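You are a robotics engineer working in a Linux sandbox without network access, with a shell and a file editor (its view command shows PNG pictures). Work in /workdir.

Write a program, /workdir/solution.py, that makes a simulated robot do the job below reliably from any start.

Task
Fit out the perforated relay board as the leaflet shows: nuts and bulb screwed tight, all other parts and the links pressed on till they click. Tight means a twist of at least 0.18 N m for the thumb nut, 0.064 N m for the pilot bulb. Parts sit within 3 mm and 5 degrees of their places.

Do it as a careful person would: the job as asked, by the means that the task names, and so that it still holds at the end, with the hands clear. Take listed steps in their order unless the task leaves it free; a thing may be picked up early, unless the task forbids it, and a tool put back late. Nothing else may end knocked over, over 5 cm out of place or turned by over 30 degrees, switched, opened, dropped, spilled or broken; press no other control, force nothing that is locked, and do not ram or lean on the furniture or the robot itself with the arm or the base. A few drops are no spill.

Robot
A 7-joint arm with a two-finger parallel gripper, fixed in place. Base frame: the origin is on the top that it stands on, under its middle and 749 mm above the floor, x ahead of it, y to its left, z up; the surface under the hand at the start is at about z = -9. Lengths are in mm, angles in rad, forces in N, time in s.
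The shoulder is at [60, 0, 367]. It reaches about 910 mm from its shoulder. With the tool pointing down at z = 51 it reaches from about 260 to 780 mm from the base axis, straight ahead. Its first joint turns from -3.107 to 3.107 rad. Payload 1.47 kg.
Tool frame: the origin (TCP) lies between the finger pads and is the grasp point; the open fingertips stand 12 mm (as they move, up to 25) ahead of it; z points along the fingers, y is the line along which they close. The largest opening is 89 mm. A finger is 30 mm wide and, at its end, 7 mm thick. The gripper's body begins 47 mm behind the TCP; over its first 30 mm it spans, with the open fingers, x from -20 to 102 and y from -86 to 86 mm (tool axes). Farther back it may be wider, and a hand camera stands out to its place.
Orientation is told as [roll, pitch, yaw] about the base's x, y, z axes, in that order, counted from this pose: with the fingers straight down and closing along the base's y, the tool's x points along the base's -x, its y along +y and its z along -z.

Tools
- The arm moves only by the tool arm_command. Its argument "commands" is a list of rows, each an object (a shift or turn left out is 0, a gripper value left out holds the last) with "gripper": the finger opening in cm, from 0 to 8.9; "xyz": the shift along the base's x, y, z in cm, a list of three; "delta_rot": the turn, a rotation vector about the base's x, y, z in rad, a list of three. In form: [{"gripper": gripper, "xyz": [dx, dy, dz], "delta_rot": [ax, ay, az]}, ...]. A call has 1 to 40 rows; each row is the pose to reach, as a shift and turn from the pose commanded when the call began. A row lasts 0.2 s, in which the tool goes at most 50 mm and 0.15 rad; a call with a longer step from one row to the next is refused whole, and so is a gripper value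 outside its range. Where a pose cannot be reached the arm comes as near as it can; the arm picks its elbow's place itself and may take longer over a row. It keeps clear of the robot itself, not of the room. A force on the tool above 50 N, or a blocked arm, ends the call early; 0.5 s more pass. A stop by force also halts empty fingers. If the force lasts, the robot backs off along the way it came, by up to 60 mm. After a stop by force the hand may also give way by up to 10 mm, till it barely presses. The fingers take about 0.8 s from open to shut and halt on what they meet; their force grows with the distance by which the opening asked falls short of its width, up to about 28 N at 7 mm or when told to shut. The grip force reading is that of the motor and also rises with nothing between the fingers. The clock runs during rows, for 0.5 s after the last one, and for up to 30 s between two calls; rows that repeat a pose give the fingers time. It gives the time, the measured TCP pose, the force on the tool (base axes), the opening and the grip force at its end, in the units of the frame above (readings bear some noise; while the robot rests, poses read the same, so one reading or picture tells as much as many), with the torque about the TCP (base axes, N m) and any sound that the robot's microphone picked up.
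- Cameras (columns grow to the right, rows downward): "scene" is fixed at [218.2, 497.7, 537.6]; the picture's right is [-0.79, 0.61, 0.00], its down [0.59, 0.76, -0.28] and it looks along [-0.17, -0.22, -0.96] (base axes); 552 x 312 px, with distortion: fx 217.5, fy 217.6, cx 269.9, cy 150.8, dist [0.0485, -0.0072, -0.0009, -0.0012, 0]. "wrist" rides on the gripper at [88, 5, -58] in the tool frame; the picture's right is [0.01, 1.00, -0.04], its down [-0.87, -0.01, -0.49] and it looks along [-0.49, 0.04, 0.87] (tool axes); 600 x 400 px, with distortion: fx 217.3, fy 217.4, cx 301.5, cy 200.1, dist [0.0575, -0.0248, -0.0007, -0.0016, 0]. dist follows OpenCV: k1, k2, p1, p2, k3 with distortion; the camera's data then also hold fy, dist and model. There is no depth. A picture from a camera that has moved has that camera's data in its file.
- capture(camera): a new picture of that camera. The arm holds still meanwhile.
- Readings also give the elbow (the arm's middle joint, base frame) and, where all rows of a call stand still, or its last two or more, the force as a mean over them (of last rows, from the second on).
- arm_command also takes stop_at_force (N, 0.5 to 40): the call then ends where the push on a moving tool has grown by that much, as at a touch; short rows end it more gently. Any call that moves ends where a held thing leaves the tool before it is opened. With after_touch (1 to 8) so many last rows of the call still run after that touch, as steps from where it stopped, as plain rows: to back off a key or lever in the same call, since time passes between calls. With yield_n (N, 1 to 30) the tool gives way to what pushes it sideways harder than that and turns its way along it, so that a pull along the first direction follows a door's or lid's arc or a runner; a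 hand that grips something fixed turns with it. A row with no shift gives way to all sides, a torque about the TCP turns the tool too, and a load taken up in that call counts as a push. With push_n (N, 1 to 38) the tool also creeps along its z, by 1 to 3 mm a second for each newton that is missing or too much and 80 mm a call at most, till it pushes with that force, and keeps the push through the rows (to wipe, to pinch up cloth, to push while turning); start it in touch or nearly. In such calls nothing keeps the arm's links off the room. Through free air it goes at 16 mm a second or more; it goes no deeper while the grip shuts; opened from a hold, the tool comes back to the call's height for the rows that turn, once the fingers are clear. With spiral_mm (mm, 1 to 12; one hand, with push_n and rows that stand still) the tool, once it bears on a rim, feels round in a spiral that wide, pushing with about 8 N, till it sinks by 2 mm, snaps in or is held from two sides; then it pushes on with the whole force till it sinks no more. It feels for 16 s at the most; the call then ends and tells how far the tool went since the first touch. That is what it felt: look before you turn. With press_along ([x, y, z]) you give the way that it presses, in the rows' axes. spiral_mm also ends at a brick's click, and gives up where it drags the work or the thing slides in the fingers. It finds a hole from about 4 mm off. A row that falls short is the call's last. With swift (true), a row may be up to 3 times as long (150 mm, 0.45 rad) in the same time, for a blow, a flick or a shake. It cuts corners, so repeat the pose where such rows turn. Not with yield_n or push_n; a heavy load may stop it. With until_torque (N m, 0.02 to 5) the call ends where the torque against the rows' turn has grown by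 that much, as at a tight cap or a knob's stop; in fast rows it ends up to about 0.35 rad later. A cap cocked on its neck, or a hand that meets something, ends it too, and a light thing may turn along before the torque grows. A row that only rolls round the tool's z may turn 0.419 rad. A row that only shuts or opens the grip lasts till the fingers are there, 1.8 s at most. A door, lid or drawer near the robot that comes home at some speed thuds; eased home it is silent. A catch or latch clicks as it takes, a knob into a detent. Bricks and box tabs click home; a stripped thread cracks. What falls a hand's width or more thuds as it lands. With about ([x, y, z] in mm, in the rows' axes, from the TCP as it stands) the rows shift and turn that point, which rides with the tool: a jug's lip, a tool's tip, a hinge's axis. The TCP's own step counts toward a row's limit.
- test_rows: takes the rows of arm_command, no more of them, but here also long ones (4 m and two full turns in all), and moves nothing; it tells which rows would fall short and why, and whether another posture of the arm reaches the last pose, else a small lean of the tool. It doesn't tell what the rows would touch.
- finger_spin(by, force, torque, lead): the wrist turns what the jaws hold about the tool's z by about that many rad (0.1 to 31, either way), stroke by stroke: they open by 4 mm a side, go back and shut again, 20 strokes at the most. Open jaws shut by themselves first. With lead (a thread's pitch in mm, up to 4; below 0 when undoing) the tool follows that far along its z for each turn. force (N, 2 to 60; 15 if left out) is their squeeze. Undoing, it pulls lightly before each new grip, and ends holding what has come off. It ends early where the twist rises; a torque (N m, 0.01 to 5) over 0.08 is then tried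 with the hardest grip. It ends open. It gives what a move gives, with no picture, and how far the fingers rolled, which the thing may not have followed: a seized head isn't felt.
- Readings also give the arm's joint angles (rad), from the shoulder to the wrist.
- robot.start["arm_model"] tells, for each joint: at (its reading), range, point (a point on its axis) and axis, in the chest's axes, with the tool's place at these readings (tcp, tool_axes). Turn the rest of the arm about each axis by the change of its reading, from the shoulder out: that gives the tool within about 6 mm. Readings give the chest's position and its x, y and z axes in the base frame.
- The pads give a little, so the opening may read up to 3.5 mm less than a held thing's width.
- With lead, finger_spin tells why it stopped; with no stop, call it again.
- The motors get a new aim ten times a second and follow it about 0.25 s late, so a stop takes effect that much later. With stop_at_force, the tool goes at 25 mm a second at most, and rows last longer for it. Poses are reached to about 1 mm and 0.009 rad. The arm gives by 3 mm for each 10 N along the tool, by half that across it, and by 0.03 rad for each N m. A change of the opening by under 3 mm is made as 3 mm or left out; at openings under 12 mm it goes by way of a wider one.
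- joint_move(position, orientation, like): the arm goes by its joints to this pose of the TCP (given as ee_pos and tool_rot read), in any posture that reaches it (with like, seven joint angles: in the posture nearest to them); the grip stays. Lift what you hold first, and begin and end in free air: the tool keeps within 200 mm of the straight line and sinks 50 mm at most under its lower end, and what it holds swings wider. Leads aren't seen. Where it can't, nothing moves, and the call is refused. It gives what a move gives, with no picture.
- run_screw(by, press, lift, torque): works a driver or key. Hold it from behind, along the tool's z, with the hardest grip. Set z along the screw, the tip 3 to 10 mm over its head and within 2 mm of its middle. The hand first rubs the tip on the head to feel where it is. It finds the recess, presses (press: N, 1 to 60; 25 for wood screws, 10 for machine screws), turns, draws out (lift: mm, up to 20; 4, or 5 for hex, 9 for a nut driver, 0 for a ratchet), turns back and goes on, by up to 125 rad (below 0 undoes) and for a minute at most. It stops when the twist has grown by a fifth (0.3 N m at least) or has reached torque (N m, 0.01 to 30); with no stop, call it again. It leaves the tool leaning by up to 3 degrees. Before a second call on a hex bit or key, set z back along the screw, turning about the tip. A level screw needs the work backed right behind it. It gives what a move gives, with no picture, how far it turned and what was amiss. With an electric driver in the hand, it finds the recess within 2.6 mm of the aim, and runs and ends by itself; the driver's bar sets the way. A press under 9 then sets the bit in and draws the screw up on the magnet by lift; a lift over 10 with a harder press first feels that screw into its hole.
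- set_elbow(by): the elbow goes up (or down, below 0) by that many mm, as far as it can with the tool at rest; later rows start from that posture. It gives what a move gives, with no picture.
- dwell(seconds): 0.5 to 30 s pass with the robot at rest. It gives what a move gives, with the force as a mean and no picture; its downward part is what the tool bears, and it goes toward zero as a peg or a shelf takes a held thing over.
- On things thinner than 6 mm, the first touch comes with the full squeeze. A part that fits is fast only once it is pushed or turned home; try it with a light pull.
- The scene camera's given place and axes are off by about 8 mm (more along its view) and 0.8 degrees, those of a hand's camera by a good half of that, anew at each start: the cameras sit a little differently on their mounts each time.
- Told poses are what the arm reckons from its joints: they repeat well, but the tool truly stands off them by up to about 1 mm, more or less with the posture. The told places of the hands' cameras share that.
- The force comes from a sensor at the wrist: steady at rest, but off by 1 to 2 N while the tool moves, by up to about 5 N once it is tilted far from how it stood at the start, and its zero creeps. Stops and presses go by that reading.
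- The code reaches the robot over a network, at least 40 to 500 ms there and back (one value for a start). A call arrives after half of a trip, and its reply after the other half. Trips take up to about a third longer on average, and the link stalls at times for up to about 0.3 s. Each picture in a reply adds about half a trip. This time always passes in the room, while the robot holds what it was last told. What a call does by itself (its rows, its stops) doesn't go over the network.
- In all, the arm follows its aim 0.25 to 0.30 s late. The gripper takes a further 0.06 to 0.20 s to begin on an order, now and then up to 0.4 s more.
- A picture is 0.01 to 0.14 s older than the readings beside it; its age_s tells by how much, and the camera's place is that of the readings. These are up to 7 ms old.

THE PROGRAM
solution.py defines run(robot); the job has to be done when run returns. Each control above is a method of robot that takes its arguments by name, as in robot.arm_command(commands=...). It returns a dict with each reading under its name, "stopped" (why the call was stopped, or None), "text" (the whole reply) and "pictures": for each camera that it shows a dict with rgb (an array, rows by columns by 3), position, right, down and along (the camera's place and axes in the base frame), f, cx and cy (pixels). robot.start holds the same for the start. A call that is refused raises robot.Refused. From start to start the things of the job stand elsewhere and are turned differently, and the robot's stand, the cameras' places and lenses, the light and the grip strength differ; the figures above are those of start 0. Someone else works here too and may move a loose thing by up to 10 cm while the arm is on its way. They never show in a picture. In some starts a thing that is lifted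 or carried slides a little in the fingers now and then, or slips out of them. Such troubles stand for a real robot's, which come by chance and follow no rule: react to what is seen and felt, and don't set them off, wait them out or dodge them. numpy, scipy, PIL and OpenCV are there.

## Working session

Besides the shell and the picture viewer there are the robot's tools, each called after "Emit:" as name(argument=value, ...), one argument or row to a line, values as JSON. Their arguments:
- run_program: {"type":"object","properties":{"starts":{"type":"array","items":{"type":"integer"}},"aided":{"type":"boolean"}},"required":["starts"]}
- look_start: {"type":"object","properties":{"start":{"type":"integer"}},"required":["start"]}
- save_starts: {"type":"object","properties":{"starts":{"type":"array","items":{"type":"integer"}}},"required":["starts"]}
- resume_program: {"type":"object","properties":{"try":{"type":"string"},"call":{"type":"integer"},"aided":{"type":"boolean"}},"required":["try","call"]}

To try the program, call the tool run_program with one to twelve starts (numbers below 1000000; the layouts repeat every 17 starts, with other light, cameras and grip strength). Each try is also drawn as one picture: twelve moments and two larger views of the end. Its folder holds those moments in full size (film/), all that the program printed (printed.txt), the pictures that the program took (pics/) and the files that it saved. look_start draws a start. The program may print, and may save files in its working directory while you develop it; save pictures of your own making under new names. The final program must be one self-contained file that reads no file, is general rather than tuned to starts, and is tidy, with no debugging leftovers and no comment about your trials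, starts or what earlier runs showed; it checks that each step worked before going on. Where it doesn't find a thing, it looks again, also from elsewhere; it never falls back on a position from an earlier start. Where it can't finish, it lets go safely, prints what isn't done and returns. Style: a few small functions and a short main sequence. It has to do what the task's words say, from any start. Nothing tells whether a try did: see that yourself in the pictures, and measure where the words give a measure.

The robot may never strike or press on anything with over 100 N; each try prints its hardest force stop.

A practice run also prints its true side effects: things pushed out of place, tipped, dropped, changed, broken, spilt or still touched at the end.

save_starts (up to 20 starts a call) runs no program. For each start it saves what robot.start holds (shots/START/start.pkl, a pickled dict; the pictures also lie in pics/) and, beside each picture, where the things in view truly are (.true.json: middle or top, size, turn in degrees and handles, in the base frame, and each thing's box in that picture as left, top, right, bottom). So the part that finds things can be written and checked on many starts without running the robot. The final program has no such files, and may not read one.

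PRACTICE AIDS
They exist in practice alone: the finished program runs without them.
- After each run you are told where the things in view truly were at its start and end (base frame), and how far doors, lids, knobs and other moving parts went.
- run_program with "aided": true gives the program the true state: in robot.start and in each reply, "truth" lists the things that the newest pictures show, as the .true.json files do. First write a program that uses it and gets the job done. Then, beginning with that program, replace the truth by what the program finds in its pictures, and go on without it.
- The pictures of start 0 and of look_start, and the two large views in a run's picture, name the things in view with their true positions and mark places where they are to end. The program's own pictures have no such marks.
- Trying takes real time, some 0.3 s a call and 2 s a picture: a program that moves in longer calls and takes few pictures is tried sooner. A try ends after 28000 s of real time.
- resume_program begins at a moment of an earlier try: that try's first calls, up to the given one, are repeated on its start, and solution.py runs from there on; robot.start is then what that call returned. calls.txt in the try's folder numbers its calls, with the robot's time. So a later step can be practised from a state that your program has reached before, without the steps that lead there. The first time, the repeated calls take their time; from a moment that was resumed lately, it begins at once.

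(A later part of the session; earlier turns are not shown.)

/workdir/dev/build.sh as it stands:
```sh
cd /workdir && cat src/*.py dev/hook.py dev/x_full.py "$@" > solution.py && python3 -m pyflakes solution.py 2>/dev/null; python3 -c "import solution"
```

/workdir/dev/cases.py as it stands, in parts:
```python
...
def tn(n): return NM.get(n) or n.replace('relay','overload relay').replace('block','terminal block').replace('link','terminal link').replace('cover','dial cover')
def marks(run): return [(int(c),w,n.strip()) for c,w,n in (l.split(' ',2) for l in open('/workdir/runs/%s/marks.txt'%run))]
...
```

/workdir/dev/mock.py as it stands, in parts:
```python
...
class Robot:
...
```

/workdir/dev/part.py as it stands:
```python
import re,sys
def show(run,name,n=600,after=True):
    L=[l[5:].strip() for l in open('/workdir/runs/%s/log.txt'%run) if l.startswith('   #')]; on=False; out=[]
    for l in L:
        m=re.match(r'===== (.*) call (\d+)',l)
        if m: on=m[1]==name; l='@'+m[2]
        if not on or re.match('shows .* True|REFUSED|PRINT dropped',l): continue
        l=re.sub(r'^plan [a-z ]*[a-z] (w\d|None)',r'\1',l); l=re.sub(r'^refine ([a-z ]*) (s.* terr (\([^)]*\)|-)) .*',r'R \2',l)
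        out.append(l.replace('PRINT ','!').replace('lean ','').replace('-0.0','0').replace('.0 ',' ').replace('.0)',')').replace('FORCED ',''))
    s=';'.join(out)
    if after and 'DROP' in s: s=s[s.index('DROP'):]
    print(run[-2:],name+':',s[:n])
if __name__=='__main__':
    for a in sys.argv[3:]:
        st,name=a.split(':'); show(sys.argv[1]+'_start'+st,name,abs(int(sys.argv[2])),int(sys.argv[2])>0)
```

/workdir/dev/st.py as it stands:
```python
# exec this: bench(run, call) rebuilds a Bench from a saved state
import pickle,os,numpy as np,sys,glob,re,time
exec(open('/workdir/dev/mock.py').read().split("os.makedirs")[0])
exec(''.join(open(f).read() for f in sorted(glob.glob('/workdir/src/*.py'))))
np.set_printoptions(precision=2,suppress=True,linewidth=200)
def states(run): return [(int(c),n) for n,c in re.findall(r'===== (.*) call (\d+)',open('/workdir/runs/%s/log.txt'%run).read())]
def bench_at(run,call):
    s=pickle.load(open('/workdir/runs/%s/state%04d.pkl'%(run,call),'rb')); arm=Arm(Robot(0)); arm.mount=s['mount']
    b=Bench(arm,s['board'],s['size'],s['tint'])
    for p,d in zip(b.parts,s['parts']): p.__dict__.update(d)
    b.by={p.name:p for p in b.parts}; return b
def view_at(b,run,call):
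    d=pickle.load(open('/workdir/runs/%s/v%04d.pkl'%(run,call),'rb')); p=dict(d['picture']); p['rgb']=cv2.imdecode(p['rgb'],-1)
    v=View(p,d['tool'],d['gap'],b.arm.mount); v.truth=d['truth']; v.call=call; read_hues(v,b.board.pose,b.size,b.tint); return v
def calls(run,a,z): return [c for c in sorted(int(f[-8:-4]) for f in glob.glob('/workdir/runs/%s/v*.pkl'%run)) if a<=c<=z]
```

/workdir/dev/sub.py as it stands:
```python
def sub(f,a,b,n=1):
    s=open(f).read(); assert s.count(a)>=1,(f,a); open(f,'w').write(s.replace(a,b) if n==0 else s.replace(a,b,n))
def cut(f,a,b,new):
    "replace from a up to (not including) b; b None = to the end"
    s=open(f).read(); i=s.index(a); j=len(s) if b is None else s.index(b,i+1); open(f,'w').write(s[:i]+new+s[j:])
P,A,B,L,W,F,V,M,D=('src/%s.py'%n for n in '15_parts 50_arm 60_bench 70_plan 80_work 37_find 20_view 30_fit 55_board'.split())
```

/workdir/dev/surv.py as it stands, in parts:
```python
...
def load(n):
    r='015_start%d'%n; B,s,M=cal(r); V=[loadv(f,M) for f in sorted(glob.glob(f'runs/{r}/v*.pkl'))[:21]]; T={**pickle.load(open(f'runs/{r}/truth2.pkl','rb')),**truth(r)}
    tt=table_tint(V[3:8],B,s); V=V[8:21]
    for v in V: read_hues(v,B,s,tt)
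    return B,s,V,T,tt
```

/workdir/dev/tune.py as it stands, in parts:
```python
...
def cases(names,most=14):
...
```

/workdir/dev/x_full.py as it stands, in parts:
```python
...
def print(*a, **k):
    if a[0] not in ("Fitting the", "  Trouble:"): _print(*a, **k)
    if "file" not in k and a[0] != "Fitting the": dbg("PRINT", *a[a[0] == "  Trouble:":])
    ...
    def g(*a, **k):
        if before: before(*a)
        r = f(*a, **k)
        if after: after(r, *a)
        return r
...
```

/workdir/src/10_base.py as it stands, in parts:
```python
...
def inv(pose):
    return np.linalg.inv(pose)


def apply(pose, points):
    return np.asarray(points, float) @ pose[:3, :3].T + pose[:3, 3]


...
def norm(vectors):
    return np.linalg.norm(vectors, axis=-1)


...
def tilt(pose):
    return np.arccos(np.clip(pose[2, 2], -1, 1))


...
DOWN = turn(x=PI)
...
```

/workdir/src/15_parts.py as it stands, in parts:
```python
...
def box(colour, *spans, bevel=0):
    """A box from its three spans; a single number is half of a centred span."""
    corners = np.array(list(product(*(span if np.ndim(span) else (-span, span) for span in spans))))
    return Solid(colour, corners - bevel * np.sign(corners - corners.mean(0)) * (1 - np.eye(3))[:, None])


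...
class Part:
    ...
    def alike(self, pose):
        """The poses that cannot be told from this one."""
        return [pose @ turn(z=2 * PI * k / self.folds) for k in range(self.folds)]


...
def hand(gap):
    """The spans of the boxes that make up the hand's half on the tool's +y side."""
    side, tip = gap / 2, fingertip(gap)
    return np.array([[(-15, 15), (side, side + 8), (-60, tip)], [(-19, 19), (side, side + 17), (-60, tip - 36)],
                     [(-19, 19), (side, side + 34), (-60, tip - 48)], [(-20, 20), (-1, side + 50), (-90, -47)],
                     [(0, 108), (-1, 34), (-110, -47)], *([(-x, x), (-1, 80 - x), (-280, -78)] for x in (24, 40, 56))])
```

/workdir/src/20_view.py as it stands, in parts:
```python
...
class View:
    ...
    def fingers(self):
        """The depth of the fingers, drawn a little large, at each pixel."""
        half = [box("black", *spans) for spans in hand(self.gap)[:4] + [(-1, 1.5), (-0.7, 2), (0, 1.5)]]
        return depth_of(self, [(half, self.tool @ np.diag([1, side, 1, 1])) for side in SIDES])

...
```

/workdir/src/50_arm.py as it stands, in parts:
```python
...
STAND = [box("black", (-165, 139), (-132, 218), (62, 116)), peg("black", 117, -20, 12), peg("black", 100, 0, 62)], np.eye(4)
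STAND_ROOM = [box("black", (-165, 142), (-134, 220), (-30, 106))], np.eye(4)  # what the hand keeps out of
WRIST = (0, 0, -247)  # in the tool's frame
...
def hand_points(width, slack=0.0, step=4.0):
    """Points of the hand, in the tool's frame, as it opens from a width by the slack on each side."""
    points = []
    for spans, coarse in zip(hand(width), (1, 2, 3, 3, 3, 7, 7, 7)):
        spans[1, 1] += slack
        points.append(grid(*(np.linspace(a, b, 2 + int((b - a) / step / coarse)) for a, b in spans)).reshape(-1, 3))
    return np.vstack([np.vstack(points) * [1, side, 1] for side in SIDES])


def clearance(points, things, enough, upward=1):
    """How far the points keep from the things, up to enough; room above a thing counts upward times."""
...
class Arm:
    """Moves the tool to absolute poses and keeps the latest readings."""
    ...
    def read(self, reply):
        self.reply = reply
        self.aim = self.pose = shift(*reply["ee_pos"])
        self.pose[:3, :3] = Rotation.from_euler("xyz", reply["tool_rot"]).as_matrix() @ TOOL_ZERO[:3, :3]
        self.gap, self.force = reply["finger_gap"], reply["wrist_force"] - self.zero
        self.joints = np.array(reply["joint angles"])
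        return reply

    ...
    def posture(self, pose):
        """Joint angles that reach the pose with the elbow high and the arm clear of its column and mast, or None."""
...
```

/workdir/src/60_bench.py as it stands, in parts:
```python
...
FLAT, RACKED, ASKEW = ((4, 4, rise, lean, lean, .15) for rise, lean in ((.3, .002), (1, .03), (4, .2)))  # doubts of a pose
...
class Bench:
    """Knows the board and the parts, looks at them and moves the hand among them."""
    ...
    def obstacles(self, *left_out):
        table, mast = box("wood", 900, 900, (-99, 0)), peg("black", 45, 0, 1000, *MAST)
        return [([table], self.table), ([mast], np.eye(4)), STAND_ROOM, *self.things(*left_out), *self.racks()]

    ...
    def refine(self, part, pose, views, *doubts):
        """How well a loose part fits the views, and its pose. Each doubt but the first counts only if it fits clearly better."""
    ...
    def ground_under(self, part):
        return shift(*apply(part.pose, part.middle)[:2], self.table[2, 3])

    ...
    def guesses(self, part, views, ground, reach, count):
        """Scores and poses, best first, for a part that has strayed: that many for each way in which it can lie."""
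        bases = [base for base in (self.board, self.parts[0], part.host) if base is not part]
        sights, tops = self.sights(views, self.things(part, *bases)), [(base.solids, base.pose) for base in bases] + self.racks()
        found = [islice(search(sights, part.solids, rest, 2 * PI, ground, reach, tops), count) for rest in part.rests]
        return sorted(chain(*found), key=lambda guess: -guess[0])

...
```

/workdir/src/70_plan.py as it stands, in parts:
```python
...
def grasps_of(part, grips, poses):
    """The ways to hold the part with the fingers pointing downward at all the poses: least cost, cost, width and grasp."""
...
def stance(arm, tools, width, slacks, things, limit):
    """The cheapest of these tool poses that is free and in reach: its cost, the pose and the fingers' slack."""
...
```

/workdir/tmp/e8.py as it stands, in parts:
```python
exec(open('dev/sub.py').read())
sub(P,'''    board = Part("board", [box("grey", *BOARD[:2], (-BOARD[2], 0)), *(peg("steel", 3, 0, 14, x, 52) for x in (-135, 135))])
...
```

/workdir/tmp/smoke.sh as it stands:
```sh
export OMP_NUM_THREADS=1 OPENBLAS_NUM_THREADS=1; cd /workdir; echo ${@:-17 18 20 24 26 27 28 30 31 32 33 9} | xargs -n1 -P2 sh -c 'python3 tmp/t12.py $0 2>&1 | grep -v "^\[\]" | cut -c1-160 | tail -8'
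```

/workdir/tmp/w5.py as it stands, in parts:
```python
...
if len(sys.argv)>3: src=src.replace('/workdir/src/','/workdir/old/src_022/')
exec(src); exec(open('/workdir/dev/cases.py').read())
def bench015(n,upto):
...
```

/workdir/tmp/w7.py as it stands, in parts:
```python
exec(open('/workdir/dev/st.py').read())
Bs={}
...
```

```bash
cd /workdir && grep '#' runs/021*/log.txt | cut -c6-; python3 - <<'E'
import pickle,numpy as np
Bs=pickle.load(open('/workdir/tmp/boards.pkl','rb'))
for n in (0,1,18,52,69,17,34,68,3,20,54,71): B,s=Bs[n]; print(n,round(s,3),B[:3,3].round(1),round(np.degrees(np.arctan2(B[1,0],B[0,0])),1),end=' | ')
E
```

```text
g 27 z 125 238 242 241 233 241 242 241 246 254 236
g 27 z 110 245 245 241 233 241 246 245 246 254 236
g 27 z 95 245 246 241 233 241 246 250 245 243 236
g 27 z 80 251 251 245 233 245 251 252 251 245 236
g 27 z 70 264 260 246 233 246 260 264 260 246 236
g 27 z 60 281 274 254 233 254 274 281 274 254 236
g 27 z 50 282 277 255 237 255 277 282 277 261 252
g 27 z 40 282 277 256 240 256 277 282 277 261 252
g 27 z 30 282 277 256 241 256 277 282 277 309 317
g 27 z 20 281 274 273 272 273 274 281 281 314 323
g 27 z 10 276 270 273 273 273 271 276 281 317 326
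g 27 z 0 270 268 273 273 273 268 270 281 317 326
g 27 z -20 267 267 273 273 273 267 268 280 314 323
g 60 z 125 250 252 245 229 226 252 249 252 254 234
g 60 z 110 261 259 249 233 249 259 261 259 254 238
g 60 z 95 261 260 250 233 250 260 261 263 249 238
g 60 z 80 264 264 251 233 252 264 264 263 251 238
g 60 z 70 274 269 252 233 252 270 274 270 252 239
g 60 z 60 283 278 255 233 256 278 283 277 255 240
g 60 z 50 294 286 260 237 260 286 294 286 261 252
g 60 z 40 295 287 261 240 261 287 295 287 261 252
g 60 z 30 295 287 261 241 261 287 295 287 309 317
g 60 z 20 295 287 273 272 273 287 295 287 314 323
g 60 z 10 294 286 273 273 273 286 294 286 317 326
g 60 z 0 283 277 273 273 273 277 283 281 317 326
g 60 z -20 267 267 273 273 273 267 268 280 314 323
front z 100 free free 150 155 169 186 158 free free
right z 100 free -150 -150 ? -192
front z 60 free 148 153 155 155 156 154 163 145
right z 60 -141 -156 -145 -147 -147
front z 30 145 158 163 163 163 163 166 159 145
right z 30 -138 -158 -170 -155 -155
top 130 130
0 1.032 [222.1 242.3   8. ] -58.7 | 1 1.052 [298.6 182.7  14.9] -38.4 | 18 1.054 [298.2 182.5  15.4] -38.5 | 52 1.056 [298.4 182.4  15.2] -38.5 | 69 1.052 [298.2 182.8  15. ] -38.6 | 17 1.032 [222.  241.7   7.6] -58.8 | 34 1.032 [221.6 242.2   7.9] -58.7 | 68 1.03 [221.9 241.5   7.6] -58.6 | 3 0.987 [224.5 255.5   8.2] -59.9 | 20 0.986 [225.3 256.    7.8] -60.0 | 54 0.993 [224.5 255.6   7.5] -60.0 | 71 0.988 [224.7 255.9   7.8] -59.8 | 
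```

```bash
cd /workdir && python3 - <<'E'
exec(open('dev/sub.py').read())
cut(P,"    return np.array([[(-15, 15), (side, side + 8)",None,'''    finger = [[(-15, 15), (side, side + thick), (-60, tip - back)] for thick, back in ((8, 0), (17, 36), (34, 49), (50, 65))]
    return np.array([*finger, [(-20, 20), (-1, side + 50), (-90, -47)], [(0, 108), (-1, 34), (-110, -47)],
                     *([(-x, x), (-1, 80 - x), (-280, -78)] for x in (24, 40, 56))])

''')
sub(A,"(1, 2, 3, 3, 3, 7, 7, 7)","(1, 2, 2, 3, 3, 3, 7, 7, 7)")
sub(A,"(-165, 142), (-134, 220)","(-165, 141), (-133, 219)")
sub(V,'''        half = [box("black", *spans) for spans in hand(self.gap)[:4] + [(-1, 1.5), (-0.7, 2), (0, 1.5)]]
''','''        half = [box("black", *spans + [(-1, 5.5 if k else 1.5), (-0.7, 2), (0, 1.5)]) for k, spans in enumerate(hand(self.gap)[:5])]
''')
E
export OMP_NUM_THREADS=1 OPENBLAS_NUM_THREADS=1; for a in "18 fuse_base" "18 fuse_carrier" "17 switch" "17 breaker"; do set -- $a; python3 tmp/w5.py $1 "${2/_/ }" | sed -n '1p;3,4p' | sed 's/array//g; s/True/1/g; s/False/0/g; s/  */ /g'| cut -c1-130; done; bash dev/build.sh; time bash tmp/smoke.sh 17 18 20 28; python3 dev/part.py 022 -700 "69:breaker" "68:switch" "68:fuse base" "71:switch"
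```

```text
goal [160.25 208.8 15.42] at [ 21. 438. -0.59]
[171.41 222.8 52.9 ] lean 12 wrist r 300 [([ 0.96, 0.21, 0.12, 2.83, 0.04, 0.31, -3. ]), ([ 0.85, 0.09, 0.23, 2.84, 0.04, 0.41, -3
[169.9 220.91 60.2 ] lean 6 wrist r 272 [([ 1.07, 0.15, 0.05, 2.92, 0.09, 0.18, -3.01]), ([ 1.09, 0.01, 0.02, 2.94, 0.07, 0.3 , -3
goal [160.25 208.8 28.38] at [647. 3. 11.]
[168.36 218.97 67.16] lean 0 wrist r 244 [([1.11, 0.1 , 0. , 3.01, 0. , 0.03, 0.21]), ([ 1.11, -0.07, 0. , 3.03, 0. , 0.17, 0.21])
[166.8 217.02 78.01] lean 6 wrist r 267 [([1.09, 0.04, 0.02, 2.95, 0.09, 0.26, 0.13]), ([ 1.1 , -0.1 , 0.01, 2.96, 0.06, 0.38, 0.1
goal [183.25 182.1 7.65] at [ 67. 490. -8.39]
[191.75 187.23 40.22] lean 24 wrist r 324 [([ 0.77, 0.32, 0.1 , 2.72, 0.2 , 0.51, -3.01]), ([ 0.79, 0.21, 0.08, 2.74, 0.2 , 0.6 , 
[190.13 186.24 49.96] lean 0 wrist r 227 [([ 0.96, 0.19, 0. , 3.05, 0. , -0.09, 0.41]), ([0.96, 0.01, 0. , 3.08, 0.01, 0.05, 0.41]
goal [142.64 249.18 7.66] at [106. 432. -8.39]
[149.52 253.33 45.58] lean 0 wrist r 269 [([ 1.23, 0.26, 0. , 2.91, 0. , -0.03, 0.68]), ([1.23, 0.12, 0. , 2.94, 0. , 0.09, 0.68])
[146.1 251.26 60.19] lean 0 wrist r 266 [([ 1.24, 0.17, 0. , 2.94, 0. , 0.03, -2.45]), ([ 1.24, 0.03, 0. , 2.96, 0. , 0.15, -2.45]
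['fuse base']
18 57.26836633682251 [780] [307, np.float64(469.28307993205414)] descents [np.float64(1179.2097869514869)]
17 70.2513792514801 [779] [313, np.float64(503.0192793911439)] descents [np.float64(1060.236870619078)]
20 49.67367148399353 [776] [313, np.float64(484.7508005594607)] descents [np.float64(799.9921446512789)]
28 120.72596836090088 [820] [352, np.float64(524.902747172072)] descents [np.float64(697.5731654428105)]
69 breaker: @1992;X q0.18 t90 (-138.7 -83.3 -15.3 131.4 0);X q0.29 t82 (-197.2 -84.8 -13.9 50.1 0);X q0.27 t96 (-24.6 -4.2 -7.8 -158.8 0);X q0.33 t12 (-232 -59.3 -15.1 -94 0);None;None;None;!there is no way to hold it;@2038;X q0.21 t90 (-140.7 -85.2 -15.2 142.9 0);X q0.28 t0 (-231.2 -57.6 -17.2 -91.3 0);X q0.14 t85 (-238.6 -70.2 -32.9 -178.9 0);X q0.32 t12 (-232 -59.2 -15.2 -94 0);None;None;None;!there is no way to hold it;@2081;X q0.31 t147 (-157.4 -85.3 -11.9 -1.2 0);X q0.30 t9 (-231.5 -59.2 -19.5 -93.1 0);X q0.27 t98 (-24.6 -3.8 -6.7 -162.9 0);X q0.35 t12 (-232.2 -59.6 -15.3 -93.8 0);None;None;None;!there is no way to hold it;@2128;X q0.32 t126 (-144.9 -94.8 -19.6 91.3 0);X q0.27 t0 (-230.8 -57.5 -17
68 switch: @2948;R s0.97 q0.69 d1 terr (-0.5 -0.2 0.2 -0.5 0);w36 24 24 o10 s7 14s;DROP (-187 9 170);@2975;X q0.69 t0 (-0.4 0.5 0.3 0.4 0);None 21s;w36 0 0 o0 s7.0;SETDOWN;t -7.5 (-0.5 0.3) o1;@3008;X q0.68 t0 (-0.6 0.1 0.1 -0.7 0);None 23s;w36 0 0 o0 s7.0;SETDOWN;t -7.2 (-0.2 0) o1;@3036;X q0.69 t0 (-0.7 0.5 0.3 -0.6 0);None 23s;w36 0 0 o0 s7.0;SETDOWN;t -7.7 (-0.4 -0.3) o1;@3064;X q0.69 t0 (-0.6 0.3 0.4 -0.1 0);None 25s;w36 0 0 o0 s7.0;SETDOWN;t -7.7 (-0.5 0.9) o1;@3092;X q0.69 t0 (-0.3 -0.6 0.6 -0.7 0);None 26s;w36 0 0 o0 s7.0;SETDOWN;t -7.4 (-0.4 0.7) o1;@3120;X q0.69 t0 (-0.4 0.3 0.3 -0.9 0);None 26s;w36 0 0 o0 s7.0;SETDOWN;t -7.3 (-0.4 0.6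) o1;@3148;X q0.69 t0 (-0.2 -0.3 0.4 0 0);None 26s;w36 0 0
68 fuse base: @2599;R s0.60 q0.54 d0.8 terr (-0.6 -0.3 0 -0.2 0);w57 0 0 o0 s7.0;t 1.7 (0.1 0.7) o1;p18/2 0.4 (-0.3 0.3) o0;seated fuse base q0.39 off (0 0.4 0.5) terr (-0.8 0 0.8 -0.1 0)
71 switch: @1522;R s0.87 q0.87 d1.6 terr (-0.3 0.6 -0.5 -0.7 0);w34 0 0 o8 s7 9s;t 2.8 (0 -0.2) o1;p18/3 1.5 (0 -0.3) o0;seated switch q0.49 off (0 1.4 1.5) terr (0.7 -1.4 0.8 -1.8 0)
real	3m11.891s
user	4m57.385s
sys	0m0.346s
```

```bash
cd /workdir && cat > tmp/w8.py <<'E'
# audit: the cheapest feasible puts for each layout and part
exec(open('/workdir/dev/st.py').read())
Bs=pickle.load(open('/workdir/tmp/boards.pkl','rb')); lay=int(sys.argv[1]); n=max(k for k in Bs if k%17==lay)
b=Bench(Arm(Robot(lay)),*Bs[n],0); out=[]
def puts(p,grips,goal):
    things=b.obstacles(p); res=[]
    for least,cost,width,grasp in sorted(grasps_of(p,grips,(goal,)),key=lambda w:w[0]):
        if len(res)>=6 and least>sorted(res)[3][0] or least>14: break
        if clearance(hand_points(width + 4) - [0, 0, 4], [(p.solids, inv(grasp))], 1.5) < 1.5: continue
        c,t,s=stance(b.arm,goal@grasp,width,(2.5,),things,99)
        if t is not None: res.append((round(cost+c,1),round(width),round(np.degrees(tilt(t@DOWN))),round(norm(grasp[:2,3])),round(b.arm.posture(t)[6],1)))
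    return sorted(res)
for p in b.parts:
    p.pose=p.goal; g=p.alike(p.goal)
    for label,grips,goal in [('',p.grips,x) for x in ([g[::2],g[1::2]] if p.folds==4 else [g])]+[('press',p.spots,g)]*p.clicks:
        r=puts(p,grips,goal)
        if len(r)<4 or r[3][0]>3: out.append('%s %s n%d %s'%(p.name,label,len(r),' '.join('%.1f/w%d/l%d/o%d/j%.1f'%x for x in r[:4:3])))
    p.mounted=True
print(lay,' | '.join(out))
E
export OMP_NUM_THREADS=1 OPENBLAS_NUM_THREADS=1; time (seq 0 16 | xargs -n1 -P2 python3 tmp/w8.py)
```

```text
0 breaker  n16 2.8/w34/l18/o11/j-2.9 3.3/w34/l18/o15/j-2.9 | switch  n24 3.8/w36/l24/o10/j-3.0 4.6/w36/l24/o6/j-3.0
1 fuse base  n6 6.5/w27/l12/o18/j-3.0 10.1/w27/l12/o16/j-3.0 | fuse base press n9 4.0/w0/l0/o13/j0.2 4.2/w0/l6/o15/j-3.0 | fuse carrier  n13 4.0/w21/l0/o13/j0.2 6.2/w21/l0/o13/j-2.9 | fuse carrier press n21 3.0/w0/l0/o13/j0.2 3.5/w0/l6/o11/j0.1
3 
2 fuse base  n41 3.1/w26/l12/o4/j-2.9 3.3/w26/l12/o8/j-2.9 | fuse base press n13 3.4/w47/l30/o5/j-0.0 3.6/w0/l12/o3/j-3.0 | fuse carrier press n3 3.6/w0/l6/o15/j0.0
5 
4 breaker press n11 3.1/w36/l24/o0/j0.2 3.5/w36/l24/o0/j-2.9 | fuse carrier press n36 2.8/w0/l12/o1/j-3.0 3.2/w0/l6/o11/j-3.0
6 
8 
7 
10 
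9 
11 
12 
13 fuse carrier press n12 2.3/w0/l6/o13/j0.0 3.4/w0/l6/o11/j-3.0
14 
15 
16 
real	2m19.691s
user	4m31.856s
sys	0m0.605s
```

```bash
cd /workdir && cp -r src old/src_023 && cat > tmp/w9.py <<'E'
# fits of all rests at the examine calls of a run
exec(open('/workdir/dev/st.py').read().replace('/workdir/src/','/workdir/old/src_023/')); exec(open('/workdir/dev/cases.py').read())
run=sys.argv[1]; out=[]; seen=[]
for c,w,name in marks(run):
    if w!='examine': continue
    s=pickle.load(open('/workdir/runs/%s/state%04d.pkl'%(run,c),'rb')); b=bench_at(run,c); p=b.by[name]; m=apply(p.pose,p.middle)
    if sum(n==name for n,_ in seen)>=4 or any(n==name and norm(m-q)<20 for n,q in seen): continue
    seen.append((name,m)); cs=calls(run,c,c+30)[:3]
    if len(cs)<3: continue
    views=[view_at(b,run,k) for k in cs]
    poses=[pose for _,pose in b.guesses(p,views,b.ground_under(p),(25,25),1)]+[p.pose]
    out.append(dict(run=run,call=c,name=name,views=cs,fits=[b.refine(p,pose,views,FLAT,ASKEW) for pose in poses],truth=[t for v in views for t in v.truth or [] if t['name']==tn(name)]))
pickle.dump(out,open('/workdir/tmp/ex_%s.pkl'%run,'wb'))
E
export OMP_NUM_THREADS=1 OPENBLAS_NUM_THREADS=1; (ls runs | grep ^022_ | nohup nice xargs -n1 -P1 python3 tmp/w9.py > tmp/w9.out 2>&1 &) ; bash dev/build.sh; sleep 45; cat tmp/w9.out
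```

```text
(no output)
```

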